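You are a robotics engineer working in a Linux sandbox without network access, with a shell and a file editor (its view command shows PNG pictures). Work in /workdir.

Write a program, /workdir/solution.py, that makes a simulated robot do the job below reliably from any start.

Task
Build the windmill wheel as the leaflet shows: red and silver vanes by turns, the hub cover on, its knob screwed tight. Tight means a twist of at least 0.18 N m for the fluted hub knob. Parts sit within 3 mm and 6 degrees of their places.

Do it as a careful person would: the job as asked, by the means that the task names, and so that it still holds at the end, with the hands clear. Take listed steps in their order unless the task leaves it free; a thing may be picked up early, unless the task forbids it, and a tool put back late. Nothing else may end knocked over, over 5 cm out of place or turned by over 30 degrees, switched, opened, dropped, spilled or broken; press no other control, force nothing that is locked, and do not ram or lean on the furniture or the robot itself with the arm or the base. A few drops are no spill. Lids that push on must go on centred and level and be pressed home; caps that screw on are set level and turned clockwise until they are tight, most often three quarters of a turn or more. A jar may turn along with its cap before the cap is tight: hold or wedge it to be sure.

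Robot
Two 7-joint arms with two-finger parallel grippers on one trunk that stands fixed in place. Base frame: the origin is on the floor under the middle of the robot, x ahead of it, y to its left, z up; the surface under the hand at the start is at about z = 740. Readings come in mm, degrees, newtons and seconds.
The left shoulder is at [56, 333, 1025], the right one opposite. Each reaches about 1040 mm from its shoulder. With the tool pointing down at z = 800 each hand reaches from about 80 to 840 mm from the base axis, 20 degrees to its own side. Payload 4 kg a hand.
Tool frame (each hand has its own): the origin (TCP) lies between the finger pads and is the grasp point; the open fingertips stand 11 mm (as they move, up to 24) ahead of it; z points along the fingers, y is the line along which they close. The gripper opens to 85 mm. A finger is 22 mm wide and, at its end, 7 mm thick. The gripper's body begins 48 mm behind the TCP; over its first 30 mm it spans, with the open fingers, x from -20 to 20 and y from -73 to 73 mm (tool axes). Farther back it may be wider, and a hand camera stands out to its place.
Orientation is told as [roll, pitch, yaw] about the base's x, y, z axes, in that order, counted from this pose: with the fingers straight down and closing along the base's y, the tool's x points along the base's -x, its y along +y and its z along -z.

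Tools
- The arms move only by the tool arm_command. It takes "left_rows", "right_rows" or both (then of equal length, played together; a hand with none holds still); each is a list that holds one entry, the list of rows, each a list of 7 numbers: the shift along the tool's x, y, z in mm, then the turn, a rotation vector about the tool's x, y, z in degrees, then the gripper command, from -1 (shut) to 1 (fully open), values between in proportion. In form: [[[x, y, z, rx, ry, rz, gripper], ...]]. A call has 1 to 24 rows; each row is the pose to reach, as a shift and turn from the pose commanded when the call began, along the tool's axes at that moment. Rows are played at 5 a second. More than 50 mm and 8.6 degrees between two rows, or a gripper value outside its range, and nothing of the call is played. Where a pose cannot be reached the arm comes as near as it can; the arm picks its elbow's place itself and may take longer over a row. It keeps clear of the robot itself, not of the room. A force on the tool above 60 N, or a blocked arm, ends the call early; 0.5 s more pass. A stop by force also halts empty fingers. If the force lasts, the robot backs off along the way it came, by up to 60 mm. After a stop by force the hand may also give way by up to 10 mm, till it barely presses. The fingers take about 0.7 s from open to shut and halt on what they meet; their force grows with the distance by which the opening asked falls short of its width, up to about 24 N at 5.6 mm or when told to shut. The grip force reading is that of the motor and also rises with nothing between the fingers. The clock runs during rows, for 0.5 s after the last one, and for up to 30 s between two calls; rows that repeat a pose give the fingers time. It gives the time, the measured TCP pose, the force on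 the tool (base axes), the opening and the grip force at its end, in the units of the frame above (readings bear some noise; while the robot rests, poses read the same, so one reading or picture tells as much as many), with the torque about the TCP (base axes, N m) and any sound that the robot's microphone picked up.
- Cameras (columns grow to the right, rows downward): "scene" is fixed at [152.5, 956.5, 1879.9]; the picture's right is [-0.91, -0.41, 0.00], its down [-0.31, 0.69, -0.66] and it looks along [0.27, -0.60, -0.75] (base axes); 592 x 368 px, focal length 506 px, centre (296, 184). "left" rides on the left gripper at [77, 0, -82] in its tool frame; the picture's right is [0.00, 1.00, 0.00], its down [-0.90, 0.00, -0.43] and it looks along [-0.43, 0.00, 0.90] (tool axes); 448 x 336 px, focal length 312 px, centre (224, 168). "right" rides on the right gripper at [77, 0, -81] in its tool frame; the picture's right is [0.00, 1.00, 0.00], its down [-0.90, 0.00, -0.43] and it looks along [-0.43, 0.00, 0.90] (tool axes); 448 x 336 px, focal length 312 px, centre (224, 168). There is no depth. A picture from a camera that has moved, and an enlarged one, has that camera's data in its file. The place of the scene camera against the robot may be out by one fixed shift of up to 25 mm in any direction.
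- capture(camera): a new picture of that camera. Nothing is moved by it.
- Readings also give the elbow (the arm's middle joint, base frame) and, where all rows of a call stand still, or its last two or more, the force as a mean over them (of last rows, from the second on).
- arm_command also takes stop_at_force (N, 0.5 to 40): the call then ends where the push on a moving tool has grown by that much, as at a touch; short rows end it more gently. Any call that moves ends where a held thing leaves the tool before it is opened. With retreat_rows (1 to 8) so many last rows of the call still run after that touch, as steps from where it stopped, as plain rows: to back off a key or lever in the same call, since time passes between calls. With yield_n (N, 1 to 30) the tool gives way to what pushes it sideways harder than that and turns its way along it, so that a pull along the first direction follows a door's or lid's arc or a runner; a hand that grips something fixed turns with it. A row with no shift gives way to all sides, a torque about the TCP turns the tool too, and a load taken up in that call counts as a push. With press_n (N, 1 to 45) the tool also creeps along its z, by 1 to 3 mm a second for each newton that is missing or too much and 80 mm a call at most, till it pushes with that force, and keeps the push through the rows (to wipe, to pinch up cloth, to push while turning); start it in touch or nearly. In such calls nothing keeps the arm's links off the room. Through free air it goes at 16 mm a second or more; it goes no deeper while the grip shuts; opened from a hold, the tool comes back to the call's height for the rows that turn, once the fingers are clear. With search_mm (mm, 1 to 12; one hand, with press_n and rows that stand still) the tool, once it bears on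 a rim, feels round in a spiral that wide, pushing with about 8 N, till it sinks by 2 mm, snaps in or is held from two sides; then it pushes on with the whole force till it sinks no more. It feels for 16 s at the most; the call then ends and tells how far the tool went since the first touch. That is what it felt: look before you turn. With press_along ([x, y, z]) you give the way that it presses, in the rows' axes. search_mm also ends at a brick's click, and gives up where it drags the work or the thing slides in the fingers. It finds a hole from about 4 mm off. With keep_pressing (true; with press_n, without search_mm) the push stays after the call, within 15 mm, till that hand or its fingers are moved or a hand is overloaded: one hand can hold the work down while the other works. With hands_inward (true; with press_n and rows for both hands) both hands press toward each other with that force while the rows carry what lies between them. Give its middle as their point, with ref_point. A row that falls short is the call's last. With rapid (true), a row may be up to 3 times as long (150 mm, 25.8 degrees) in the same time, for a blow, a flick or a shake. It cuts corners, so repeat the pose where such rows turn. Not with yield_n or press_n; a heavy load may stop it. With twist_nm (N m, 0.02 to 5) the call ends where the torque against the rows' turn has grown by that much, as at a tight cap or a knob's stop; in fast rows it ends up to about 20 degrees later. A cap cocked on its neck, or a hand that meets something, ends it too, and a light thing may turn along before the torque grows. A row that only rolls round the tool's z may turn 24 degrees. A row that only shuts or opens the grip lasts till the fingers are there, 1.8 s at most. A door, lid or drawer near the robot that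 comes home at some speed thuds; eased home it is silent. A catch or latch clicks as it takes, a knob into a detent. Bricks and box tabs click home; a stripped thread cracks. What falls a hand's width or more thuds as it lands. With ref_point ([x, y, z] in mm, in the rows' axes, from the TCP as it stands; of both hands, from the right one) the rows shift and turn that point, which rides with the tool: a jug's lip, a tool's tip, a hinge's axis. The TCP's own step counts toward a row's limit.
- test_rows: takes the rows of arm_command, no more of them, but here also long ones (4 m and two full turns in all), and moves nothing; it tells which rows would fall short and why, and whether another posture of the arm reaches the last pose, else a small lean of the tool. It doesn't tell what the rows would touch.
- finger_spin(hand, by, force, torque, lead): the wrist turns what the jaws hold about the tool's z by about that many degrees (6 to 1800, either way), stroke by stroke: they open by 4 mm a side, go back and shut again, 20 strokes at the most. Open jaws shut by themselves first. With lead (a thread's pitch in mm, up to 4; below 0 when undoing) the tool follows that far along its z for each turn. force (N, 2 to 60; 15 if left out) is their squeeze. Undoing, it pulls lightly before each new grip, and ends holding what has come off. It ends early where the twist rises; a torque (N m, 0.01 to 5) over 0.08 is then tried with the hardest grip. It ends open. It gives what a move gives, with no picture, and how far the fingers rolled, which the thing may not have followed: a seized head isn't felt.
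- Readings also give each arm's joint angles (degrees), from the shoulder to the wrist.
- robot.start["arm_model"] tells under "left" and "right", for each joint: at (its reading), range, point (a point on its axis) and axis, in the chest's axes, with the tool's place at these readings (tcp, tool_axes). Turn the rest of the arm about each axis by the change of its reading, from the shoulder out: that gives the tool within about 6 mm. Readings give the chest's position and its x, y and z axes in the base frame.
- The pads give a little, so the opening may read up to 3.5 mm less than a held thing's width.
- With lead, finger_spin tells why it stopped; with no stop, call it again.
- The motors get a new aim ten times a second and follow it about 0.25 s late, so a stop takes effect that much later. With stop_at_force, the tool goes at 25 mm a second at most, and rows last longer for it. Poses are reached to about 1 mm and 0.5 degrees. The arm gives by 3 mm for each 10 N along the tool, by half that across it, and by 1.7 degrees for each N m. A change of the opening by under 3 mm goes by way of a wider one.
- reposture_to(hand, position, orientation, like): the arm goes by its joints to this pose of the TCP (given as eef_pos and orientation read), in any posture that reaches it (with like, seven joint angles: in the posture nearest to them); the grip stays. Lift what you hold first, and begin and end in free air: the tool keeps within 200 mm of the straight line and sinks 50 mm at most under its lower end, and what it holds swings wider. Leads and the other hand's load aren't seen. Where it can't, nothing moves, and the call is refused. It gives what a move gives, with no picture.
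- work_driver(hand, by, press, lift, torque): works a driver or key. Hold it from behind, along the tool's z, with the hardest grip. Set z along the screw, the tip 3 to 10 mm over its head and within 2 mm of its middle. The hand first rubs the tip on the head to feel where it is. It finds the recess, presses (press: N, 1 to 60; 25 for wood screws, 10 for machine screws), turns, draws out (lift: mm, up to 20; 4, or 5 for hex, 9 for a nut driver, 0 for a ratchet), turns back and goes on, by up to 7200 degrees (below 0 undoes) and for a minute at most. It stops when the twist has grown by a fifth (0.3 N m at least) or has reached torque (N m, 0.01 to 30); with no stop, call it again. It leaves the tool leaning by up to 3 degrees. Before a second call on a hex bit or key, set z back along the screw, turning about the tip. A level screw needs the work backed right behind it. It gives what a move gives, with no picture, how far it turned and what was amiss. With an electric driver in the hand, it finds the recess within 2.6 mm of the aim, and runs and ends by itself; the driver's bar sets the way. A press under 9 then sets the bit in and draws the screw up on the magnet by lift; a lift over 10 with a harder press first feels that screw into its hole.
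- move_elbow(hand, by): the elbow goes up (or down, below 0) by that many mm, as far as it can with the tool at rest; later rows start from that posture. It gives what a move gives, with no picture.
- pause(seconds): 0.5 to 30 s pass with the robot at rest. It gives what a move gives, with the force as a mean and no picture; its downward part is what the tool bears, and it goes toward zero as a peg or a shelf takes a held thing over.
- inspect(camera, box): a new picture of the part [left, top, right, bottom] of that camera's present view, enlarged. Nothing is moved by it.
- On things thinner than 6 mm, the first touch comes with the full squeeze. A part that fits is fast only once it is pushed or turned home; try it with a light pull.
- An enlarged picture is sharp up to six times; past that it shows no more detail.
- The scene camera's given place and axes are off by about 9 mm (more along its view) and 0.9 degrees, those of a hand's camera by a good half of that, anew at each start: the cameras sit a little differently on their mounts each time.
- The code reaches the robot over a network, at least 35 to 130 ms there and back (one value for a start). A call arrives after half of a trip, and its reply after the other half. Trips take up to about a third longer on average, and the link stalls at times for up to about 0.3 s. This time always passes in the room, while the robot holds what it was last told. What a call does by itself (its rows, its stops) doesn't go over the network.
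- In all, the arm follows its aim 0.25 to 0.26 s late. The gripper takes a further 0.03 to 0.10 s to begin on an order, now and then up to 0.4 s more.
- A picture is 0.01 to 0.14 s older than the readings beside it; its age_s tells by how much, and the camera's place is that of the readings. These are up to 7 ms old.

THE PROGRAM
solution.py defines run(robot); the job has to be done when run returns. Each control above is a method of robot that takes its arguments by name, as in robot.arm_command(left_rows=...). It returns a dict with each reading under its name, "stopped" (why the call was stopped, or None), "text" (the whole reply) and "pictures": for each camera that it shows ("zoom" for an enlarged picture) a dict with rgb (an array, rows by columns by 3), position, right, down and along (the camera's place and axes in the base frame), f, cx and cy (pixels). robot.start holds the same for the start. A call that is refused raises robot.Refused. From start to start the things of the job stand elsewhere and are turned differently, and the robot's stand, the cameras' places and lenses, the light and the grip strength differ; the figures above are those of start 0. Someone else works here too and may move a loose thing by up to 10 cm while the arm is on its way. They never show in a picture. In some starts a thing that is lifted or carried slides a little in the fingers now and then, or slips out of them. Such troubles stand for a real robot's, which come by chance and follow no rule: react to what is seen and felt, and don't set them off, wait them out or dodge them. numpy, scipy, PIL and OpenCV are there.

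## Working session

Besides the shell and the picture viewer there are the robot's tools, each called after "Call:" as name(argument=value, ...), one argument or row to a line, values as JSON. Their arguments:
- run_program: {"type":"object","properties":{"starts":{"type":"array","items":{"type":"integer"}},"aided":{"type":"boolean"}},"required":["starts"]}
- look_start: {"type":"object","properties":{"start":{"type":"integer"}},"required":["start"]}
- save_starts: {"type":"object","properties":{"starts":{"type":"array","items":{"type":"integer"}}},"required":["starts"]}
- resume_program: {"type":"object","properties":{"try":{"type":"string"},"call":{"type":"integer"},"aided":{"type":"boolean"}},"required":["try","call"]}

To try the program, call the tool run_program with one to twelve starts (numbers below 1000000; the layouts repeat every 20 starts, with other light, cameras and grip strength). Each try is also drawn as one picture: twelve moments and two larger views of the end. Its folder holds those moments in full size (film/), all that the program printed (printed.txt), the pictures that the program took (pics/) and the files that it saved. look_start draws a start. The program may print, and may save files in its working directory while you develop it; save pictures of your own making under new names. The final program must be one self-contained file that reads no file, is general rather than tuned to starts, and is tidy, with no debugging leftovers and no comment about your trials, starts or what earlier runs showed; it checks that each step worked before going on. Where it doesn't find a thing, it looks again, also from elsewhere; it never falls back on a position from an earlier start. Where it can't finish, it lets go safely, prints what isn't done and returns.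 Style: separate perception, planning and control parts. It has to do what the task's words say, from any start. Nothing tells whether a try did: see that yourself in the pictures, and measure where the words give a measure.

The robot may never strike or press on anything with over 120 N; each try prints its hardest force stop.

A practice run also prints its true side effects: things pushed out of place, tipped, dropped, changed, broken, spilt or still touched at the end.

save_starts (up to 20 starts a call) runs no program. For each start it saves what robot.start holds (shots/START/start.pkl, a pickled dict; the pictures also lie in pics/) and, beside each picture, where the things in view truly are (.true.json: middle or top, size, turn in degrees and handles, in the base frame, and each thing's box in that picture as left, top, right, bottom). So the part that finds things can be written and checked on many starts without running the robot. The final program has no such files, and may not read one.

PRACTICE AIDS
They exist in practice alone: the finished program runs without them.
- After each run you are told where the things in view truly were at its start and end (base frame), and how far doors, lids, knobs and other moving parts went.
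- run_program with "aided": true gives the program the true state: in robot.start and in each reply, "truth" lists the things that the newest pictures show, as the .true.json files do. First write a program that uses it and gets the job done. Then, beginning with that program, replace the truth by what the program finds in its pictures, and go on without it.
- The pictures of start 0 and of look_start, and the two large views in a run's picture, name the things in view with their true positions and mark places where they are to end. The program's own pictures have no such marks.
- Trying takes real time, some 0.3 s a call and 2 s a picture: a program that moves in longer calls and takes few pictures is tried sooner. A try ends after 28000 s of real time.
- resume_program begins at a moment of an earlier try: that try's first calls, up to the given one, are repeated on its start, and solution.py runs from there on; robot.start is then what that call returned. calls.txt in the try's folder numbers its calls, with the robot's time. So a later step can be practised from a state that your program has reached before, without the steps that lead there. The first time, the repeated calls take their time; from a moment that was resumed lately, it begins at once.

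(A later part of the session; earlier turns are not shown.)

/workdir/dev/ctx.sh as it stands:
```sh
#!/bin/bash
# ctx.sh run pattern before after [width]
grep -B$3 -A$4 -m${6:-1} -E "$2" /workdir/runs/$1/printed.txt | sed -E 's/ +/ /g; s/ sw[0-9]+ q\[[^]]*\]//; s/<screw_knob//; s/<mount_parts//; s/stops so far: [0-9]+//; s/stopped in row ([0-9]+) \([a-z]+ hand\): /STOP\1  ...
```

```bash
cd /workdir && cat src/3_perception.py
```

```text
# =============================================================================
# Perception
# =============================================================================

# How far a fitted pose may stray from its first guess, in the part's own axes:
# three shifts, then three turns.
ON_TABLE = (30, 30, 0.3, 0.1, 0.1, 20)
UNCALIBRATED = (30, 30, 12, 1.5, 1.5, 20)
LYING = (15, 15, 4, 8, 8, 20)
SEATED = (3, 3, 0.4, 0.4, 0.4, 3)
IN_FINGERS = (2, 0.7, 3, 0.7, 10, 0.7)  # in the tool's axes, about the pinch

FAINT_EDGE = {DARK: 0.03, BRIGHT: 0.015, GREY: 0.003, RED: 0.02, WOOD: 0.015, BROWN: 0.015}
DIRECTIONS = 16
TABLE_DEPTH, TABLE_WIDTH = (200, 1050), (-760, 760)  # the part of the room that is searched
TABLE_CELLS = KDTree(grid(np.arange(*TABLE_DEPTH, 4), np.arange(*TABLE_WIDTH, 4), [TABLE]))

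Matches = namedtuple("Matches", "view points tones pixels normals weights offsets")
Sighting = namedtuple("Sighting", "shape pose support count")


def white_balanced(rgb):
    """The picture without its colour cast, judged by the things that are nearly grey."""
    pixels = rgb[::4, ::4].reshape(-1, 3) + 1
    cast = np.ones(3)
    for limit in (0.4, 0.15):
        lightness = pixels.mean(1)
        grey = (np.ptp(pixels / cast, axis=1) < limit * lightness) & (lightness > 45)
        if grey.sum() > 200:
            cast = np.median(pixels[grey] / lightness[grey, None], axis=0)
    return (rgb / cast).astype(np.float32)


class View:
    """A picture of a hand camera, with the fingers that stand in it."""

    def __init__(self, picture, mount, fingers):
        axes = np.column_stack([picture[key] for key in ("right", "down", "along")])
        self.reported = make_pose(picture["position"], Rotation.from_matrix(axes).as_matrix())
        self.pose = self.reported @ mount
        self.fingers = fingers
        self.focal = picture["f"]
        self.centre = np.array([picture["cx"], picture["cy"]]) - 0.5
        red, green, blue = cv2.split(white_balanced(np.asarray(picture["rgb"], np.float32)))
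        self.size = np.array(red.shape[::-1])
        self.channels = [cv2.GaussianBlur(channel, (0, 0), blur) for channel, blur in
                         (((red + green + blue) / 3, 0.7), (red - green, 1.0), (green - blue, 1.0))]
        self.level = cv2.GaussianBlur(self.channels[LIGHTNESS], (0, 0), 3) + 15
        self.gradients = [[cv2.Scharr(channel, -1, *order, scale=1 / 32)
                           for order in ((1, 0), (0, 1))] for channel in self.channels]
        self.grain = [np.median(np.hypot(*gradient)) for gradient in self.gradients]
        self.edge_maps = {}

    @property
    def eye(self):
        return place(self.pose)

    @cached_property
    def tone_masks(self):
        lightness, redness, yellowness = self.channels
        redness, yellowness = redness / (lightness + 15), yellowness / (lightness + 15)
        grey = np.hypot(redness, yellowness) < 0.2
        light = np.percentile(lightness, 80)
        masks = {DARK: grey & (lightness < 0.6 * light), BRIGHT: grey & (lightness > 0.7 * light),
                 GREY: grey, RED: (redness > 0.3) & (redness > 2 * yellowness),
                 WOOD: (yellowness > 0.13) & (redness > 0.04) & (redness < 1.08 * yellowness),
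                 BROWN: (yellowness > 0.1) & (redness > yellowness) & (redness < 2.5 * yellowness)}
        return np.array([masks[tone] for tone in range(len(TONES))])

    @cached_property
    def plain(self):
        """Where the picture is grey and has no edge."""
        slope = np.hypot(*self.gradients[LIGHTNESS])
        return self.tone_masks[GREY] & (slope < 0.025 * self.level + 2 * self.grain[LIGHTNESS])

    def pixels_of(self, camera_points):
        depth = np.maximum(camera_points[..., 2:], 1e-3)
        return self.centre + self.focal * camera_points[..., :2] / depth

    def project(self, points, poses):
        """Where points of a part show, for one pose of it or for a stack of poses."""
        local = inv(self.pose) @ poses
        turned = points @ local[..., :3, :3].swapaxes(-1, -2)
        return self.pixels_of(turned + local[..., None, :3, 3])

    def scale_at(self, point):
        """Pixels to the mm."""
        return self.focal / max(apply(inv(self.pose), point)[2], 60)

    def covers(self, pixels, border=3):
        return np.all((pixels >= border) & (pixels < self.size - border - 1), axis=-1)

    def shows(self, points):
        return self.covers(self.project(points, np.eye(4))) & self.unhidden(points, [])

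    def indices(self, pixels):
        whole = np.clip(pixels + 0.5, 0, self.size - 1).astype(int)
        return whole[..., 1], whole[..., 0]

    def unhidden(self, points, others):
        return ~np.any([thing.hides(self.eye, points, 1.5) for thing in (self.fingers, *others)], 0)

    def outline(self, edges, poses):
        """The edges' pixels and outward directions, and which of them form the outline."""
        local = inv(self.pose) @ poses
        sight = inv(local)[..., None, :3, 3] - edges.points
        across = np.cross(sight, edges.along)
        across *= np.sign(dot(across, edges.face + edges.side))[..., None]
        normals = unit(across @ local[..., :2, :3].swapaxes(-1, -2))
        pixels = self.project(edges.points, poses)
        shown = dot(sight, edges.face) * dot(sight, edges.side) < 0
        return pixels, normals, shown & self.covers(pixels)

    def edge_strength(self, tone, dx, dy, level, normal):
        """The slope across an edge of this tone, and the trust in it from 0 to 1."""
        channel, sign = TONES[tone]
        slope = -(dx * normal[0] + dy * normal[1])
        slope = sign * slope if sign else np.abs(slope)
        clear = np.maximum(slope - 1.2 * np.abs(dx * normal[1] - dy * normal[0]), 0) ** 2
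        return slope, clear / (clear + (FAINT_EDGE[tone] * level + self.grain[channel]) ** 2)

    def edge_profiles(self, tones, probes, normals):
        slopes, trust = np.zeros((2, *probes.shape[:2]))
        for tone in np.unique(tones):
            rows = tones == tone
            where = [probes[rows, :, 1], probes[rows, :, 0]]
            sampled = [map_coordinates(image, where, order=2, prefilter=False, mode="nearest")
                       for image in (*self.gradients[TONES[tone][0]], self.level)]
            slopes[rows], trust[rows] = self.edge_strength(tone, *sampled, normals[rows].T[..., None])
        return slopes, trust

    def edge_map(self, tone, slack):
        """For each direction, the trust in the best edge within `slack` pixels."""
        if (tone, slack) not in self.edge_maps:
            disc = cv2.getStructuringElement(cv2.MORPH_ELLIPSE, (2 * slack + 1,) * 2)
            layers = []
            for normal in heading(np.arange(DIRECTIONS) * 360 / DIRECTIONS).astype(np.float32):
                _, trust = self.edge_strength(tone, *self.gradients[TONES[tone][0]], self.level, normal)
                layers.append(cv2.GaussianBlur(cv2.dilate(trust, disc), (0, 0), slack / 2))
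            self.edge_maps[tone, slack] = np.array(layers, np.float16)
        return self.edge_maps[tone, slack]


def match_edges(view, thing, others, reach):
    """Looks for the picture's edge within `reach` pixels of each point of the outline."""
    edges, points = thing.shape.edges, thing.points
    pixels, normals, shown = view.outline(edges, thing.pose)
    shown[shown] = (view.unhidden(points[shown], others)
                    & ~thing.hides(view.eye, points[shown], -0.7))
    pixels, normals = pixels[shown], normals[shown]
    steps = np.arange(-np.ceil(reach) - 1, np.ceil(reach) + 1.1, 0.5)
    probes = pixels[:, None] + steps[:, None] * normals[:, None]
    slopes, trust = view.edge_profiles(edges.tone[shown], probes, normals)
    before, middle, after = slopes[:, :-2], slopes[:, 1:-1], slopes[:, 2:]
    steps, trust = steps[1:-1], trust[:, 1:-1] * ((middle > before) & (middle >= after))
    merit = trust * np.sqrt(np.abs(middle)) * np.exp(-(steps / reach) ** 2)
    best = np.arange(len(pixels)), merit.argmax(1)
    peak = (after - before)[best] / (np.abs(2 * middle - before - after)[best] + 1e-9)
    offsets = steps[best[1]] + 0.25 * np.clip(peak, -1, 1)
    return Matches(view, edges.points[shown], edges.tone[shown],
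                   pixels + offsets[:, None] * normals, normals, trust[best], offsets)


def edge_errors(matches, camera, pose, tolerance):
    """How far the outline is off its matches; what exceeds the tolerance counts ever less."""
    pixels = matches.view.pixels_of(apply(inv(camera) @ pose, matches.points))
    errors = dot(pixels - matches.pixels, matches.normals) / tolerance
    return np.sign(errors) * np.sqrt(matches.weights * np.log1p(errors ** 2))


def nudged(pose, change):
    return pose @ shift(*change[:3]) @ turn(change[3:])


def support_of(matches, slack=1.5):
    """The share of the outline that the picture bears out."""
    borne_out = matches.weights * np.exp(-(matches.offsets / slack) ** 2)
    return borne_out.sum() / max(len(borne_out), 1)


def fit(shape, guess, views, others, spread, reach=6.0, offset=np.eye(4)):
    """Fits a shape's outline to the pictures, from a guess that is good to `reach` mm.

    With an offset, the guess is the pose of what carries the shape.
    """
    change = np.zeros(6)
    scales = [view.scale_at(place(guess @ offset)) for view in views]

    def matches_within(mm):
        thing = Thing(shape, nudged(guess, change) @ offset)
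        return [match_edges(view, thing, others, max(mm * scale, 2.0))
                for view, scale in zip(views, scales)]

    def errors(trial, found, tolerance):
        pose = nudged(guess, trial) @ offset
        return np.concatenate([trial / spread,
                               *(edge_errors(m, m.view.pose, pose, tolerance) for m in found)])

    for mm in reach * np.array([1, 0.7, 0.4, 0.2, 0]):
        change = least_squares(errors, change, method="lm", ftol=1e-4, max_nfev=120,
                               args=(matches_within(mm), 0.6 + mm * max(scales) / 4)).x
    worst = min(matches_within(0), key=support_of)
    return Sighting(shape, nudged(guess, change) @ offset, support_of(worst), len(worst.points))


def best_fit(shape, guess, views, others, spread, offset=np.eye(4)):
    """The best of a narrow fit and wider ones; the knob's flutes may stand any way."""
    offsets = [offset @ turn(yaw * Z) for yaw in ((0, 15, -15) if shape is KNOB else (0,))]
    return max((fit(shape, guess, views, others, spread, reach, start)
                for reach in (2, 5, 10) for start in offsets), key=lambda found: found.support)


def colour_scores(view, shape, poses):
    """For each pose, the share of the shape's spots that have their colour."""
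    points, tones = map(np.array, zip(*shape.spots))
    pixels = view.project(points, poses)
    return np.mean(view.tone_masks[(tones, *view.indices(pixels))] & view.covers(pixels), axis=1)


def has_its_colour(view, shape, pose):
    """Whether a part is red or not, as it should be, by most of its spots that show."""
    points, tones = map(np.array, zip(*shape.spots))
    red = view.tone_masks[RED][view.indices(view.project(points, pose))]
    shown = view.shows(apply(pose, points)) & (tones != WOOD)
    return np.sum(shown & (red == (tones == RED))) > shown.sum() / 2


def shows_other_face(view, part, others):
    """Whether a vane lies the other way up than thought: its underside has a wooden foot."""
    points = apply(part.pose, grid(np.arange(46, 92, 2), np.arange(-9, 10, 3), [12]))
    wood = view.tone_masks[WOOD][view.indices(view.project(points, np.eye(4)))]
    foot = np.mean(wood & view.shows(points) & view.unhidden(points, others)) > 0.05
    return part.shape in VANES and foot != (apply(inv(part.pose), view.eye)[2] < 12)


def outline_scores(view, shape, poses, slack):
    """For each pose, how much of the outline has a fitting edge nearby."""
    edges = shape.sparse_edges
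    pixels, normals, shown = view.outline(edges, poses)
    angles = np.arctan2(normals[..., 1], normals[..., 0]) * DIRECTIONS / (2 * np.pi)
    where = np.array([np.round(angles).astype(int) % DIRECTIONS, *view.indices(pixels)])
    trust = np.zeros(shown.shape)
    for tone in np.unique(edges.tone):
        columns = edges.tone == tone
        trust[:, columns] = view.edge_map(tone, slack)[tuple(where[:, :, columns])]
    return np.sum(trust * shown, axis=1) / (shown.sum(1) + 10)


def search(view, shape, places, turns, others, spread, step, tries=4):
    """Tries the shape at every place in every turn and fits the most promising poses."""
    poses = [np.empty((0, 4, 4))]
    for axes in turns:
        trials = np.tile(axes, (len(places), 1, 1))
        trials[:, :3, 3] += places
        poses.append(trials[colour_scores(view, shape, trials) >= shape.spot_share])
    poses = np.concatenate(poses)
    if not len(poses):
        return []
    slack = int(np.ceil(0.8 * step * view.scale_at(np.median(poses[:, :3, 3], axis=0))))
    scores = np.concatenate([outline_scores(view, shape, poses[i:i + 2000], slack)
                             for i in range(0, len(poses), 2000)])
    sightings = []
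    while len(sightings) < tries and scores.max() > 0.25:
        guess = poses[scores.argmax()]
        scores[norm(poses[:, :2, 3] - guess[:2, 3], axis=1) < 20] = 0
        sightings.append(fit(shape, guess, [view], others, spread, 2 * step))
    return sorted(sightings, key=lambda sighting: -sighting.support)


def convincing(sighting, support=0.68):
    return sighting.support >= support and sighting.count >= 35


def places_in(view, shape, step, height):
    """The places over the table at which the shape would show in the picture."""
    places = grid(np.arange(*TABLE_DEPTH, step), np.arange(*TABLE_WIDTH, step), [height])
    pixels = view.project(places + 20 * Z, np.eye(4))
    shown = view.covers(pixels, -150 if shape is LEAFLET else 0)
    if shape in VANES or shape is KNOB:
        shown &= view.tone_masks[shape.spots[0][1]][view.indices(pixels)]
    return places[shown]


def find_wheel(view, shape, spread):
    turns = [turn(yaw * Z) for yaw in np.arange(0, shape.period, 4.5)]
    sightings = search(view, shape, places_in(view, shape, 8, TABLE), turns, [], spread, 8, 2)
    return next((s for s in sightings if convincing(s, 0.5) and s.count > 180), None)


def find_leaflet(view):
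    places = places_in(view, LEAFLET, 10, TABLE)
    turns = [turn(yaw * Z) for yaw in range(-24, 25, 4)]
    sightings = search(view, LEAFLET, places[places[:, 0] > 550], turns, [], ON_TABLE, 10, 2)
    return next((sighting for sighting in sightings if convincing(sighting, 0.4)), None)


def fallen_poses(shape):
    """How a part may lie after a fall, but for its place and yaw: on other things, and aslant."""
    if shape not in VANES:
        return [shift(0, 0, height) for height in np.linspace(TRAY_FLOOR, TABLE + THREAD_START, 5)]
    poses = []
    for height, roll in itertools.product((2, 16, 30), (0, 28, -45, 55, -70)):
        sink = height + 6 - 35 * abs(np.sin(np.radians(roll + BLADE_PITCH)))
        poses.append(shift(0, 0, TABLE + height) @ turn_about(12 * Z, 0.6 * sink * Y) @ rolled(roll))
    return poses


def find_parts(view, shape, others, fallen):
    """All the loose parts of this shape that the picture shows, the clearest first."""
    step, tries = {COVER: (6, 3), KNOB: (3, 3)}.get(shape, (4, 3 if fallen else 6))
    sightings = []
    for pose in fallen_poses(shape) if fallen else [shift(0, 0, TRAY_FLOOR)]:
        places = places_in(view, shape, step, pose[2, 3])
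        places = places[view.unhidden(places + 20 * Z, others)] * (1, 1, 0)
        turns = [turn(yaw * Z) @ pose for yaw in (range(0, 360, 5) if shape in VANES else [0])]
        sightings += search(view, shape, places, turns, others, LYING, step, tries)
    sightings.sort(key=lambda sighting: (0.5 - sighting.support) * sighting.count)
    return [sighting for sighting in sightings
            if convincing(sighting) and has_its_colour(view, shape, sighting.pose)]


def calibrate(views, wheel_poses):
    """Finds how the camera sits on its mount from the wheel's pose in several pictures.

    Returns the correction, the wheel's pose and the worst picture's error in pixels.
    """
    first = level_pose((*wheel_poses[0][:2, 3], TABLE), yaw_of(wheel_poses[0]))
    found = [match_edges(view, Thing(WHEEL, turned_like(pose, first, WHEEL.period)), [], 2.0)
             for view, pose in zip(views, wheel_poses)]
    spread = np.array([8, 8, 12, 1, 1, 1, *ON_TABLE])

    def picture_errors(trial, tolerance):
        mount, wheel = nudged(np.eye(4), trial[:6]), nudged(first, trial[6:])
        return [edge_errors(m, m.view.reported @ mount, wheel, tolerance) for m in found]

    change = np.zeros(12)
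    for tolerance in (20, 4, 1, 0.5):
        change = least_squares(lambda t: np.concatenate([t / spread, *picture_errors(t, tolerance)]),
                               change, method="lm").x
    worst = max(np.median(np.abs(errors)) for errors in picture_errors(change, 1.0))
    return nudged(np.eye(4), change[:6]), nudged(first, change[6:]), worst


def cells_under(points):
    return TABLE_CELLS.query(points * (1, 1, 0) + TABLE * Z)[1]


@dataclass(eq=False)
class Seat:
    """The place of one part in the wheel."""
    shape: Shape
    offset: np.ndarray
    entry: float  # how far above its seat the part first meets the wheel
    filled: bool = False


class Scene:
    """What is known of the things on the table."""

    def __init__(self):
        self.wheel = self.leaflet = None
        self.wheel_lost = False
        self.loose = []
        self.table = np.zeros(len(TABLE_CELLS.data), bool)  # the cells between things that lay there
        self.bare = np.zeros(len(TABLE_CELLS.data), bool)
        pocket = shift(POCKET_MIDDLE, 0, POCKET_FLOOR)
        self.seats = [Seat(VANES[k % 2], turn(45 * k * Z) @ pocket, HUB_TOP - POCKET_FLOOR)
                      for k in range(8)]
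        self.seats += [Seat(COVER, shift(0, 0, COVER_SEAT), STUD_TOP - COVER_SEAT),
                       Seat(KNOB, shift(0, 0, THREAD_START), STUD_TOP - THREAD_START)]

    def pose_of(self, seat):
        return self.wheel.pose @ seat.offset

    def open_seats(self, shape):
        return [seat for seat in self.seats if seat.shape is shape and not seat.filled]

    def filled_seats(self):
        return [seat for seat in self.seats if seat.filled]

    def lying(self, shape):
        return [part for part in self.loose if part.shape is shape]

    def is_missing(self, shape):
        return len(self.open_seats(shape)) > len(self.lying(shape))

    def mounted(self, wheel_pose, without=None):
        return [Thing(seat.shape, wheel_pose @ seat.offset) for seat in self.filled_seats()
                if seat is not without]

    def things(self, without=None):
        known = [self.wheel, self.leaflet, *self.loose]
        known += self.mounted(self.wheel.pose, without) if self.wheel else []
        return [thing for thing in known if thing and thing is not without]

    def is_bare(self, points):
        if self.wheel_lost and norm(points - place(self.wheel.pose), axis=1).min() < 230:
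            return False
        return (self.table & self.bare)[cells_under(points)].all()

    def table_spots(self, step):
        spots = grid(np.arange(*TABLE_DEPTH, step), np.arange(*TABLE_WIDTH, step), [TABLE])
        return spots[self.table[cells_under(spots)]]

    def extend_table(self, part):
        cells = TABLE_CELLS.data
        known = np.vstack([cells[self.table], self.wheel.points, part.points])[:, :2]
        sides = ConvexHull(known).equations
        self.table = np.all(cells[:, :2] @ sides[:, :2].T + sides[:, 2] < 0.01, axis=1)

    def lift_off(self, part):
        self.loose.remove(part)
        if tilt_of(part.pose) < 4 and part.pose[2, 3] < TRAY_FLOOR + 3:
            self.bare |= part.contains(TABLE_CELLS.data + 12 * Z, 15)

    def forget_near(self, point):
        self.loose = [part for part in self.loose if norm(place(part.pose)[:2] - point[:2]) > 110]

    def take_in(self, view, lost=None):
        """Learns what a picture from high above shows, and looks harder for a lost shape."""
        if view.shows(self.wheel.points).mean() > 0.8:
            if self.locate_wheel(view) and lost in (COVER, KNOB):
                for seat in self.open_seats(lost):
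                    seat.filled = self.shows_seated(view, seat)
        for shape in reversed(PARTS):
            self.add_parts(view, shape, fallen=shape is lost)
        cells = TABLE_CELLS.data
        shown = view.shows(cells)
        self.bare[shown] = view.plain[view.indices(view.project(cells[shown], np.eye(4)))]

    def track_wheel(self, view, in_front=(), guess=None):
        """Measures the wheel anew, provided that it has moved only a little."""
        guess = self.wheel.pose if guess is None else guess
        for reach in (3, 10):
            others = [*self.mounted(guess), *self.loose, *in_front]
            sighting = fit(WHEEL, guess, [view], others, ON_TABLE, reach)
            self.wheel_lost = not convincing(sighting, 0.55)
            if not self.wheel_lost:
                self.wheel.pose = level_pose((*sighting.pose[:2, 3], TABLE), yaw_of(sighting.pose))
                break
        return not self.wheel_lost

    def locate_wheel(self, view):
        """Measures the wheel anew, wherever it is in a picture from high above."""
        parts = self.mounted(np.eye(4))
        shape = assembly_shape([Thing(WHEEL, np.eye(4)), *parts]) if parts else WHEEL
        if not self.track_wheel(view) and (found := find_wheel(view, shape, ON_TABLE)):
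            self.track_wheel(view, guess=turned_like(found.pose, self.wheel.pose, shape.period))
        return not self.wheel_lost

    def add_parts(self, view, shape, fallen):
        if not self.is_missing(shape):
            return
        for sighting in find_parts(view, shape, self.things(), fallen):
            part = Thing(shape, sighting.pose)
            if self.is_missing(shape) and not self.knows(view, part):
                self.loose.append(part)
                self.extend_table(part)

    def knows(self, view, part):
        """Whether a known part of that kind shows at the same place in the picture."""
        kind = VANES if part.shape in VANES else (part.shape,)
        pixels = [view.project(12 * Z, thing.pose) for thing in (part, *self.things())
                  if thing.shape in kind]
        near = 12 * view.scale_at(part.middle)
        return any(norm(pixel - pixels[0]) < near for pixel in pixels[1:])

    def track_part(self, views, part):
        """Measures a loose part anew; forgets it if it is no longer there."""
        if shows_other_face(views[0], part, self.things(part)):
            part.pose = part.pose @ rolled(180)
        sighting = best_fit(part.shape, part.pose, views, self.things(part), LYING)
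        if convincing(sighting, 0.6) and has_its_colour(views[0], part.shape, sighting.pose):
            part.pose = sighting.pose
        else:
            self.loose.remove(part)
            self.add_parts(views[-1], part.shape, fallen=True)
        return part in self.loose

    def shows_seated(self, view, seat):
        """Whether the picture shows the seat's part level and in its place."""
        target = Thing(seat.shape, self.pose_of(seat))
        level, free = (best_fit(seat.shape, target.pose, [view], self.things(seat), spread)
                       for spread in (SEATED, LYING))
        return (level.support > max(free.support - 0.2, 0.45)
                and has_its_colour(view, seat.shape, level.pose)
                and not shows_other_face(view, target, self.things(seat))
                and norm(Thing(seat.shape, level.pose).middle - target.middle) < 2.5)


def measure_load(view, tool, load):
    """Where a held part sits in the tool frame, or None if the picture does not tell."""
    best = best_fit(load.shape, tool @ PINCH, [view], [], IN_FINGERS, inv(PINCH) @ load.pose)
    return inv(tool) @ best.pose if best.support > 0.45 and best.count > 10 else None
```

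```bash
cd /workdir && cat src/2_models.py
```

```text
# =============================================================================
# Part models
# =============================================================================

TABLE = 740.0
TRAY_FLOOR, TRAY_RIM = TABLE + 4, TABLE + 14

# Heights in the wheel count from its foot.
RING_TOP, RING_MIDDLE = 8.0, 114.0
POCKET_FLOOR, POCKET_MIDDLE, HUB_TOP = 8.0, 46.0, 16.0
COVER_SEAT, KNOB_SEAT, THREAD_START, STUD_TOP = 32.0, 52.0, 59.0, 63.0
THREAD_PITCH = 1.25

PINCH = shift(0, 0, 18)  # the place in the tool frame about which a held part can pivot
BLADE_PITCH = 14.44
BLADE = shift(0, 0, 14.5) @ turn(BLADE_PITCH * X)  # the plane of a vane's blade

# A tone tells how the inner side of an edge differs from what lies around it:
# in which colour channel, and whether it is higher (1), lower (-1) or either.
LIGHTNESS, REDNESS, YELLOWNESS = range(3)
TONES = [(LIGHTNESS, -1), (LIGHTNESS, 1), (LIGHTNESS, 0), (REDNESS, 1), (YELLOWNESS, 1),
         (YELLOWNESS, 1)]
DARK, BRIGHT, GREY, RED, WOOD, BROWN = range(len(TONES))

# Points along edges, each with the edge's direction and its two faces' normals.
Edges = namedtuple("Edges", "points along face side tone")


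@dataclass(eq=False)
class Shape:
    """The edges by which a thing is seen and the convex solids that it fills."""
    name: str
    edges: Edges
    solids: list
    spots: list = ()  # points on its faces, each with its tone
    period: float = 360.0  # the turn after which it looks the same, 0 if round
    spot_share: float = 0.45  # the share of the spots that must show in their tone

    @cached_property
    def radius(self):
        return norm(self.edges.points, axis=1).max()

    @cached_property
    def middle(self):
        return (self.edges.points.min(0) + self.edges.points.max(0)) / 2

    @cached_property
    def sparse_edges(self):
        """Some of the edges that show from above."""
        shown = np.flatnonzero(~Thing(self, np.eye(4)).hides(5000 * Z, self.edges.points, -0.7))
        return select(self.edges, np.unique(shown[np.linspace(0, len(shown) - 1, 140).astype(int)]))


@dataclass(eq=False)
class Thing:
    shape: Shape
    pose: np.ndarray

    @property
    def points(self):
        return apply(self.pose, self.shape.edges.points)

    @property
    def middle(self):
        return apply(self.pose, self.shape.middle)

    def heights_over_faces(self, points):
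        local = apply(inv(self.pose), points)
        return [local @ solid[:, :3].T + solid[:, 3] for solid in self.shape.solids]

    def contains(self, points, margin=0.0):
        return np.any([h.max(-1) < margin for h in self.heights_over_faces(points)], axis=0)

    def touches(self, other, margin):
        if distance(self.pose, other.pose) > self.shape.radius + other.shape.radius + margin:
            return False
        return (self.contains(other.points, margin).any()
                or other.contains(self.points, margin).any())

    def hides(self, eye, points, margin):
        hidden = np.zeros(len(points), bool)
        for start, end in zip(self.heights_over_faces(eye), self.heights_over_faces(points)):
            start, end = start - margin, end - margin
            crossing = np.abs(start) / (np.abs(start - end) + 1e-9)
            enters = np.where(start > 0, np.where(end > 0, 2, crossing), 0).max(1)
            leaves = np.where(end > 0, np.minimum(crossing, 1), 1).min(1)
            hidden |= enters < leaves
        return hidden


def join(edge_sets):
    return Edges(*(np.concatenate(column) for column in zip(*edge_sets)))


def select(edges, chosen):
    return Edges(*(column[chosen] for column in edges))


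def moved(pose, edges):
    axes = pose[:3, :3].T
    return Edges(apply(pose, edges.points), edges.along @ axes, edges.face @ axes,
                 edges.side @ axes, edges.tone)


def edge(start, end, face, side, tone, spacing):
    start, end = np.asarray(start, float), np.asarray(end, float)
    count = max(1, round(norm(end - start) / spacing))
    points = start + np.outer((np.arange(count) + 0.5) / count, end - start)
    vectors = (np.tile(vector, (count, 1)) for vector in (unit(end - start), face, side))
    return Edges(points, *vectors, np.full(count, tone))


def rim(outline, height, tone, spacing, face=Z):
    """The edges round a level face: anticlockwise for a body, clockwise for a hole."""
    corners = outline + height * Z
    return join(edge(a, b, face, unit(np.cross(b - a, Z)), tone, spacing)
                for a, b in zip(corners, np.roll(corners, -1, 0)))


def prism(outline, bottom, top, tone, spacing):
    """The edges of an upright prism; only sharp corners give upright edges."""
    sides = unit(np.cross(np.roll(outline, -1, 0) - outline, Z))
    uprights = [edge(corner + bottom * Z, corner + top * Z, before, after, tone, spacing)
                for corner, before, after in zip(outline, np.roll(sides, 1, 0), sides)
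                if before @ after < 0.5 and top - bottom > spacing]
    return join([rim(outline, top, tone, spacing),
                 rim(outline, bottom, tone, spacing, -Z), *uprights])


def printed(outline, tone, spacing):
    """The edges of a flat figure, which show from every side."""
    edges = rim(outline, 0, tone, spacing)
    return edges._replace(side=0.01 * edges.side - Z)


def solid(outline, bottom, top, pose=np.eye(4)):
    corners = np.vstack([outline + bottom * Z, outline + top * Z])
    return np.unique(ConvexHull(apply(pose, corners)).equations.round(5), axis=0)


def circle(radius, corners):
    return radius * heading((np.arange(corners) + 0.5) * 360 / corners)


def polygon(*corners):
    return np.array([(x, y, 0) for x, y in corners], float)


def rectangle(x0, x1, y0, y1):
    return polygon((x0, y0), (x1, y0), (x1, y1), (x0, y1))


def wheel_shape():
    """The frame, with a pocket on its x axis."""
    spoke = join(edge((74, 4 * way, 6), (100, 4 * way, 6), Z, way * Y, DARK, 3) for way in (-1, 1))
    pocket = rim(rectangle(32.9, 59.3, -8.25, 8.25)[::-1], HUB_TOP, BRIGHT, 4)
    sector = join([pocket, moved(turn(22.5 * Z), spoke)])
    edges = [prism(circle(123.05, 96), 0, RING_TOP, DARK, 4),
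             rim(circle(105.1, 64)[::-1], RING_TOP, DARK, 5),
             rim(circle(66.3, 16), HUB_TOP, BROWN, 3),
             *(moved(turn(45 * k * Z), sector) for k in range(8))]
    solids = [solid(circle(122, 32), 0, 5), solid(circle(66.3, 16), 0, HUB_TOP),
              solid(circle(4.3, 8), 0, STUD_TOP)]
    spots = [(HUB_TOP * Z + 22 * heading(angle), BROWN) for angle in range(0, 360, 90)]
    spots += [(RING_TOP * Z + RING_MIDDLE * heading(angle), DARK) for angle in range(22, 360, 45)]
    return Shape("wheel frame", join(edges), solids, spots, 45, 0.6)


def vane_shape(name, tone):
    """A vane, counted from the foot of its wooden block, with x along the blade."""
    block = rectangle(-11.7, 12, -6.9, 6.9)
    tip = [(99.8 - 5.5 * share ** 2, 35.15 * share) for share in np.linspace(-1, 1, 7)]
    blade = polygon((12, -9.37), *tip, (12, 9.37))
    edges = join([prism(block, 0, 24, WOOD, 3), moved(BLADE, printed(blade, tone, 3)),
                  rim(rectangle(64.2, 72.3, -15.2, 15.2), 0, WOOD, 3, -Z)])
    solids = [solid(block, 0, 24), solid(blade, -1.05, 1.05, BLADE)]
    spots = [((x, 0, 20), WOOD) for x in (0, -6, 6)]
    spots += [(point, tone) for point in apply(BLADE, polygon((50, 0), (80, -18), (80, 18)))]
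    return Shape(name, edges, solids, spots, spot_share=0.8)


def cover_shape():
    plate, boss = circle(60.1, 72), circle(16.6, 24)
    edges = [prism(plate, 0, 3.3, BRIGHT, 5), rim(boss, 20, GREY, 5),
             rim(circle(4.5, 12)[::-1], 20, BRIGHT, 3)]
    solids = [solid(plate[::3], 0, 3.3), solid(boss, 0, 20)]
    return Shape("hub cover", join(edges), solids, [(p + 3 * Z, BRIGHT) for p in circle(48, 8)], 0)


def knob_shape():
    angles = np.arange(48) * 7.5
    head = heading(angles) * (15.9 + 0.7 * np.cos(np.radians(8 * angles)))[:, None]
    collar = circle(10, 16)
    edges = [prism(head, 11.5, 23, DARK, 2), rim(collar, 0, DARK, 4, -Z)]
    solids = [solid(circle(15.4, 16), 11.5, 23), solid(collar, 0, 11.5)]
    return Shape("knob", join(edges), solids, [(p + 17 * Z, DARK) for p in circle(9, 4)], 45)


def leaflet_shape():
    """The leaning sheet, counted from the middle of its foot, with x to its back."""
    sheet = rectangle(-210, 210, 0, 297)
    figures = [(126, 63, 52, 52), (-25, 69, 58, 44), (-152, 187, 45, 34)]
    edges = [printed(sheet, BRIGHT, 10)]
    edges += [printed(circle(1, 24) * (a, b, 0) + (x, y, 0), DARK, 20) for x, y, a, b in figures]
    leaning = turn(-90 * Z) @ turn(63 * X)
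    profile = polygon((0, 0), (193, 0), (135, 265))
    spots = [(point, BRIGHT) for point in apply(leaning, grid([-190, -90, 60, 190], [22], [0]))]
    return Shape("leaflet", moved(leaning, join(edges)), [solid(profile, -210, 210, turn(90 * X))],
                 spots)


def assembly_shape(things):
    """Several things as one shape, with what can be seen of them from above."""
    def uncovered(points, owner):
        return ~np.any([thing.hides(5000 * Z, points, 1) for thing in things if thing is not owner], 0)

    edges = [select(moved(thing.pose, thing.shape.edges), uncovered(thing.points, thing))
             for thing in things]
    spots = [(apply(thing.pose, point), tone) for thing in things for point, tone in thing.shape.spots[::3]
             if uncovered(apply(thing.pose, [point]), thing)[0]]
    solids = [faces @ inv(thing.pose) for thing in things for faces in thing.shape.solids]
    return Shape("wheel", join(edges), solids, spots, spot_share=0.75)


def rolled(angle):
    """A vane's turn about the long axis of its block."""
    return turn_about(12 * Z, angle * X)


def is_upside_down(pose):
    return pose[2, 2] < 0


def as_if_upright(pose):
    return pose @ rolled(180) if is_upside_down(pose) else pose


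def fingertip(opening):
    """How far the fingertips stand ahead of the TCP."""
    return np.interp(opening, [21, 42, 64, 85], [24, 22.2, 18, 10.8])


@lru_cache(maxsize=None)
def hand_shape(opening, with_body=True):
    """The gripper in its tool frame, from profiles in the plane of the fingers."""
    gap, tip = opening / 2, fingertip(opening)
    pad = rectangle(gap, gap + 7.5, tip - 38, tip)
    back = polygon((gap + 5, tip - 50), (gap + 25, tip - 50), (gap + 13, tip - 19),
                   (gap + 5, tip - 19))
    links = polygon((5, -85), (55 + gap / 2.4, -85), (gap + 33, tip - 52), (gap + 14, tip - 37),
                    (gap + 1, tip - 37))
    profiles = [(outline * (way, 1, 1), -half, half) for way in (-1, 1)
                for outline, half in ((pad, 11), (back, 10), (links, 20))]
    if with_body:
        profiles += [(rectangle(-46, 46, -330, -78), -46, 46),
                     (rectangle(-52, 52, -125, -70), 46, 104)]
    upright = make_pose(axes=np.column_stack([Y, Z, X]))
    edges = moved(upright, join(prism(*profile, DARK, 8) for profile in profiles))
    return Shape("hand", edges, [solid(*profile, upright) for profile in profiles])


WHEEL, COVER, KNOB, LEAFLET = wheel_shape(), cover_shape(), knob_shape(), leaflet_shape()
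SILVER_VANE, RED_VANE = vane_shape("silver vane", GREY), vane_shape("red vane", RED)
VANES = (SILVER_VANE, RED_VANE)
PARTS = (*VANES, COVER, KNOB)  # in the leaflet's order
```

```bash
cd /workdir && mkdir -p bak/s5 && cp src/*.py bak/s5/ && ls && dev/ctx.sh 024_start111 "Setback" 6 2 220 4 | head -80
```

```text
bak
dev
dump.py
pics
runs
shots
solution.py
src
start0
v
[196] view 47 right reach_for
 FIT track_part 0.91/92 hub cover [ 815.9 -366.5 744.4] yaw -4.1 tilt 0.5
[197] 378s r move<reach_for n4 [ 810.6 -366.1 808.3] f-4 l12 w68.7 F[0.1 0.7 0.7] T0.01
[198] view 48 right reach_for
 FIT track_part 0.58/76 hub cover [ 816.1 -366.7 745.9] yaw -10.9 tilt 0.2
 SEEN 0.84/78 hub cover [ 815.5 -366.6 744.4] yaw 0.2 tilt 0.2
Setback: the hub cover does not lie where it was seen before
[199] 380s r move<rise<free_hands n3 [ 811.4 -365.5 831.8] f-4 l12 w68.7 F[-0.2 0. -0.2] T0.01
[200] 383s r travel<send<view_from n14 [ 694.2 -112.6 991.6] f90 l25 w84.8 F[-0.1 -1.1 -0.3] T0.01
--
 WHEEL True [708. -79.7 740. ] yaw -0.4 tilt 0.0 (0.93, 94)
 HOME [693.38 -80.37 839.23]
[232] 433s l move<insert n2 [693.9 -80.9 852.7] f-1 l37 w30.1 F[ 0.1 1.4 -0.6] T-0.02
[233] 434s l feel_toward<insert n2 [693.7 -80.8 849.1] f-1 l37 w30.1 F[-0.6 -0.8 0.4] T0.02
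[234] 436s l feel_toward<insert n8 [694. -82.6 842. ] f-1 l37 w30.1 F[0. 0.5 0.9] T0.05 STOP6 FORCE
[235] 453s l press<wiggle_in<insert n10 [689.5 -81.1 842.6] f-2 l38 w0.0 F[-3.9 3. 11. ] T0.04 the left tool went since the first touch: [-4.5, 1.2, 0.9]
Setback: the knob has left the left hand
[236] 454s l travel<park<send n18 [677.5 -48.4 838.2] f-2 l36 w0.0 F[1.5 1.8 2.1] T-0.08 STOP3 the held thing left the tool
Setback: the left arm was stopped: STOP3 the held thing left the tool
[237] 458s l travel<park<send n18 [397.5 516.5 961.2] f0 l0 w0.0 F[ 0.1 0.1 -0.5] T0.01
[238] 460s r travel<send<view_from n7 [ 603.4 -478.5 1013.2] f0 l25 w85.2 F[-0.5 -0.5 -0.5] T0.03
--
[252] 479s r weigh_load<take n6 [710.5 -85.7 847.5] f39 l11 w32.0 F[-0.1 0.5 -4.5] T0.02
 WEIGHT 4.56 knob
[253] 481s r weigh_load<take n6 [710.5 -85.7 847.5] f39 l11 w32.0 F[-0.9 0.8 -5. ] T-0.01
 WEIGHT 4.7 knob
[254] 483s r feel_toward<set_down<take n17 [711.6 -85.5 832.3] f39 l11 w32.0 F[-1.6 -0.5 -3. ] T0.01 STOP6 FORCE
[255] 484s r set_opening<let_go<set_down n1 [710.5 -85.3 832.5] f39 l11 w46.3 F[0.1 0. 0.3] T0.0
Setback: the knob is caught on something
[256] 485s r move<rise<free_hands n2 [710.5 -85.3 836.3] f39 l11 w46.3 F[ 0.7 0.2 -0.4] T-0.01
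[257] 487s r travel<send<view_from n6 [ 698.6 -112.6 1013.6] f60 l25 w84.7 F[-0.4 -1. -0.7] T0.02
```

```bash
cd /workdir && cat dev/hook.py && cat dev/x_drop.py && cat dev/common.py
```

```text
# ---------------- development hook (not part of the final file) ----------------
import pickle, sys, traceback, time as _time
np.set_printoptions(precision=2, suppress=True, linewidth=200, legacy="1.25")
_S = dict(n=0, calls=0, job=None, truth=None)
_NAMES = {'windmill wheel frame': WHEEL, 'red windmill vane': RED_VANE, 'silver windmill vane': SILVER_VANE,
          'windmill hub cover': COVER, 'fluted hub knob': KNOB, 'windmill leaflet': LEAFLET}
_CENTRE = {WHEEL: (0, 0, 31.4), RED_VANE: (43.9, 0, 12.2), SILVER_VANE: (43.9, 0, 12.2), COVER: (0, 0, 10),
           KNOB: (0, 0, 12), LEAFLET: (96, 0, 132.5)}
def _txt(p): return f'{place(p).round(1)} yaw {yaw_of(p):.1f} tilt {tilt_of(p):.1f}'
def _vs(shape, pose):
    shape = shape if shape in _CENTRE else WHEEL
    c = apply(pose, _CENTRE[shape])
    ts = [t for t in _S['truth'] or [] if _NAMES.get(t['name']) is shape]
    if not ts: return f'{shape.name} {_txt(pose)}'
    t = min(ts, key=lambda t: norm(c - t['centre']))
    dy = wrap(yaw_of(pose) - t['yaw'] - 90 * (shape is LEAFLET), shape.period) if shape.period else 0
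    return f"{shape.name} {_txt(pose)} ERR {(c - t['centre']).round(1)} dyaw {dy:.1f} true tilt {t['tilt']}"
def _wrap(owner, name, after):
    old = owner[name] if isinstance(owner, dict) else getattr(owner, name)
    def new(*a, **k):
        r = old(*a, **k); after(r, *a, **k); return r
    owner.__setitem__(name, new) if isinstance(owner, dict) else setattr(owner, name, new)
def _state():
    j = _S['job']; sc = j.scene
    return dict(wheel=sc.wheel and sc.wheel.pose, leaflet=sc.leaflet and sc.leaflet.pose,
                loose=[(p.shape.name, p.pose) for p in sc.loose], filled=[s.filled for s in sc.seats],
                offsets=[s.offset for s in sc.seats], tab=np.packbits(sc.table), bare=np.packbits(sc.bare),
                mounts={s: a.mount for s, a in j.arms.items()}, openings={s: a.opening for s, a in j.arms.items()},
                loads={s: a.load and (a.load.shape.name, a.load.pose) for s, a in j.arms.items()})
def _call(r, link, control, **k):
    _S['calls'] += 1
    if 'truth' in r: _S['truth'] = r['truth']
    f = sys._getframe(2); names = []
    while f and f.f_code.co_name not in ('attempt', 'run'):
        if f.f_code.co_name not in ('new', 'play', 'look', '<genexpr>', 'follow'): names.append(f.f_code.co_name)
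        f = f.f_back
    where = '<'.join(names[:3]); R = link.readings
    if control == 'capture':
        side = k['camera']; a = _S['job'].arms[side]
        p = dict(r['pictures'][side]); p['png'] = cv2.imencode('.png', np.asarray(p.pop('rgb'), np.uint8))[1].tobytes()
        pickle.dump(dict(pic=p, side=side, tool=a.pose, width=a.width, truth=r.get('truth'), where=where, call=_S['calls'], **_state()),
                    open(f"v{_S['n']:03d}.pkl", 'wb'))
        print(f"[{_S['calls']}] view {_S['n']} {side} {where}"); _S['n'] += 1
    elif control == 'arm_command':
        side = 'left' if 'left_rows' in k else 'right'; a = _S['job'].arms[side]
        extra = [l[:150] for l in r['text'].split('\n') if not l.startswith(('left_', 'right_', 'chest', 'time', 'left joints', 'right joints'))]
        print(f"[{_S['calls']}] {R['time']:.0f}s {side[0]} {where} n{len(k[side + '_rows'][0])} {place(a.pose)} f{facing_of(a.pose):.0f} l{norm(lean_of(a.pose)):.0f} w{a.width} F{a.reading('contact_force').round(1)} T{a.reading('torque')[2]} sw{swivel_of(side, a.pose, a.reading('elbow')):.0f} q{a.reading('joint angles').round().astype(int)}", *extra)
    elif control != 'pause': print(f"[{_S['calls']}]", control, k, r['stopped'], [l[:150] for l in r['text'].split('\n') if not l.startswith(('left_', 'right_', 'chest', 'time', 'left joints', 'right joints'))])
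_wrap(Link, 'call', _call)
_wrap(Job, 'line_up', lambda r, *a: print('      HOME', place(r)))
_wrap(Job, '__init__', lambda r, j, robot: _S.update(job=j, n=0, calls=0))
_wrap(Scene, 'track_wheel', lambda r, sc, *a, **k: print('      WHEEL', r, _vs(WHEEL, sc.wheel.pose), _S.get('last')))
_wrap(globals(), 'fit', lambda r, *a, **k: _S.update(last=(round(r.support, 2), r.count)))
_wrap(globals(), 'best_fit', lambda r, *a, **k: print(f'      FIT {sys._getframe(2).f_code.co_name} {r.support:.2f}/{r.count}', _vs(r.shape, r.pose)))
_wrap(Arm, 'weigh_load', lambda r, a: print('      WEIGHT', round(r, 2), a.load.shape.name))
_wrap(Arm, 'wind_up', lambda r, *a: print('      TWIST', round(r, 3)))
_wrap(globals(), 'find_parts', lambda r, *a, **k: [print(f'      SEEN {s.support:.2f}/{s.count}', _vs(s.shape, s.pose)) for s in r])
for _n in ('find_leaflet', 'find_wheel'):
    _wrap(globals(), _n, lambda r, *a, _n=_n, **k: print('      ', _n, r and f'{r.support:.2f}/{r.count} ' + _vs(r.shape, r.pose)))
_wrap(globals(), 'calibrate', lambda r, *a, **k: print('      CAL', place(r[0]), rotation_vector(r[0]), round(r[2], 2), _vs(WHEEL, r[1])))
_run = run
def run(robot):
    t0 = _time.process_time()
    try: _run(robot)
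    except Exception: traceback.print_exc(file=sys.stdout)
    print(' ' * 2300); print('cpu', round(_time.process_time() - t0), 'views', _S['n'])

_rng = np.random.default_rng(); _dropped = set(); _DROP = globals().get('_DROP', 1.0)
_follow = Arm.follow
def _f(arm, poses):
    names = [sys._getframe(k).f_code.co_name for k in (1, 2, 3)]
    n = len(_S['job'].scene.filled_seats())
    if arm.load and names == ['travel', 'send', 'line_up'] and n not in _dropped:
        _dropped.add(n)
        if _rng.random() < _DROP:
            k = _rng.integers(0, len(poses) + 1); print('      DROP', arm.load.shape.name, k, len(poses))
            ps = ([*poses, poses[-1], poses[-1], poses[-1]])[:k + 3]
            if len(ps) > 20: arm.play(ps[:-10]); k -= len(ps) - 10; ps = ps[-10:]
            g = (GRIPS[arm.load.shape].width + 6) / 42.5 - 1
            rows = [[*place(s).tolist(), *rotation_vector(s).tolist(), g if i >= k else -1] for i, s in enumerate(inv(arm.aim) @ ps)]
            arm.link.call('arm_command', **{arm.side + '_rows': [rows]}); arm.aim = ps[-1]
            arm.link.call('pause', seconds=1.0)
            T = arm.link.robot.capture(camera='scene')['truth'] + arm.link.robot.capture(camera=arm.side)['truth']
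            T = [t for t in T if _NAMES.get(t['name']) is arm.load.shape]
            print('      LANDED', place(arm.pose), sorted({(round(norm(t['centre'] - arm.carried()[0].middle)), tuple(t['centre']), t['tilt']) for t in T})[:2])
            arm.play([arm.aim])
    _follow(arm, poses)
Arm.follow = _f
import pickle,json,glob,sys,time,os
for f in sorted(glob.glob('/workdir/src/[1-6]_*.py')): exec(compile(open(f).read(),f,'exec'))
np.set_printoptions(precision=2,suppress=True,linewidth=170)
def tool_of(pos,ori): return make_pose(pos,Rotation.from_euler('xyz',ori,degrees=True).as_matrix()@np.diag([-1.,1,-1]))
def shot_view(s,side):
    st=pickle.load(open(f'/workdir/shots/{s}/start.pkl','rb'))
    v=View(st['pictures'][side],np.eye(4),Thing(hand_shape(85,False),tool_of(st[side+'_eef_pos'],st[side+'_orientation'])))
    v.rgb=st['pictures'][side]['rgb'];v.truth=json.load(open(f'/workdir/shots/{s}/pics/000_{side}.true.json'))['things'];return v
def old_view(path,mount=np.eye(4)):
    P=pickle.load(open(path,'rb'));v=View(P,mount,Thing(hand_shape(round(P['w']),False),make_pose(P['p'],P['R'])));v.rgb=P['rgb'];v.truth=P['truth'];return v
def draw(v,things,others=(),k=2,text='',gamma=.8):
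    im=cv2.resize(v.rgb,None,fx=k,fy=k,interpolation=cv2.INTER_CUBIC);im=(255*(im/255)**gamma).astype('u1').copy()
    for t in things:
        th=Thing(t.shape,t.pose)
        if t.shape.name=='hand':
            px,n,sh=v.outline(t.shape.edges,t.pose)
            for u in px[sh]: cv2.circle(im,tuple(((u+.5)*k).astype(int).tolist()),1,(0,255,255),-1)
            continue
        m=match_edges(v,th,others,2)
        for u,n,o,w in zip(m.pixels,m.normals,m.offsets,m.weights):
            u=u-n*o;cv2.circle(im,tuple(((u+.5)*k).astype(int).tolist()),1 if k>1 else 0,(0,255,0) if w>.5 and abs(o)<1.2 else (255,0,255),-1)
        if hasattr(t,'support'):
            u=v.project(np.zeros((1,3)),t.pose)[0];cv2.putText(im,f'{t.shape.name[:3]} {t.support:.2f}/{t.count}',tuple((np.clip(u,10,[380,330])*k).astype(int).tolist()),0,.4,(255,255,0))
    cv2.putText(im,text,(3,12),0,.45,(255,255,0));return im
def sheet(ims,cols,path='/workdir/v/a.png'):
    ims=list(ims)
    while len(ims)%cols: ims.append(ims[0]*0)
    cv2.imwrite(path,np.vstack([np.hstack(ims[i:i+cols]) for i in range(0,len(ims),cols)])[...,::-1])
def txt(p): return f'{place(p).round(1)} yaw {yaw_of(p):.1f} tilt {tilt_of(p):.1f}'
NAMES={'windmill wheel frame':WHEEL,'red windmill vane':RED_VANE,'silver windmill vane':SILVER_VANE,'windmill hub cover':COVER,'fluted hub knob':KNOB,'windmill leaflet':LEAFLET}
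CENTRE={WHEEL:(0,0,31.5),RED_VANE:(43.9,0,12.2),SILVER_VANE:(43.9,0,12.2),COVER:(0,0,10),KNOB:(0,0,12),LEAFLET:(96,0,132.5)}
def true_things(truth):
    out=[]
    for t in truth or []:
        if t['name'] in NAMES:
            sh=NAMES[t['name']];th=Thing(sh,level_pose(t['centre'],t['yaw']+(90 if sh is LEAFLET else 0))@shift(*-np.array(CENTRE[sh])));th.tilt=t['tilt'];out.append(th)
    return out
BYNAME={s.name:s for s in (WHEEL,RED_VANE,SILVER_VANE,COVER,KNOB,LEAFLET)}
def rundir(r):
    a=str(r).split('.');return glob.glob(f'/workdir/runs/{int(a[0]):03d}_start'+(a[1] if len(a)>1 else '*'))[0]
def rec(r,n): return pickle.load(open(f'{rundir(r)}/v{int(n):03d}.pkl','rb'))
def nviews(r): return len(glob.glob(rundir(r)+'/v[0-9][0-9][0-9].pkl'))
def load(r,n,final_mount=True):
    d=rec(r,n);p=d['pic'];p['rgb']=cv2.imdecode(np.frombuffer(p['png'],np.uint8),1)
    mount=(rec(r,nviews(r)-1) if final_mount else d)['mounts'][d['side']]
    v=View(p,mount,Thing(hand_shape(round(d['width']),False),d['tool']));v.rgb=p['rgb'];v.truth=d['truth'];v.d=d
    sc=Scene()
    if d['wheel'] is not None: sc.wheel=Thing(WHEEL,d['wheel'])
    if d['leaflet'] is not None: sc.leaflet=Thing(LEAFLET,d['leaflet'])
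    sc.loose=[Thing(BYNAME[n],p) for n,p in d['loose']]
    if 'tab' in d: sc.table=np.unpackbits(d['tab'])[:len(sc.bare)]>0
    elif len(d['table']): sc.extend_table(namedtuple('T','points')(d['table']))
    if 'bare' in d: sc.bare=np.unpackbits(d['bare'])[:len(sc.bare)]>0
    for s,f,o in zip(sc.seats,d['filled'],d['offsets']): s.filled=f;s.offset=o
    l=d['loads'][d['side']];v.load=l and Thing(BYNAME[l[0]],l[1]);v.carried=[Thing(v.load.shape,d['tool']@v.load.pose)] if l else []
    return v,sc
```

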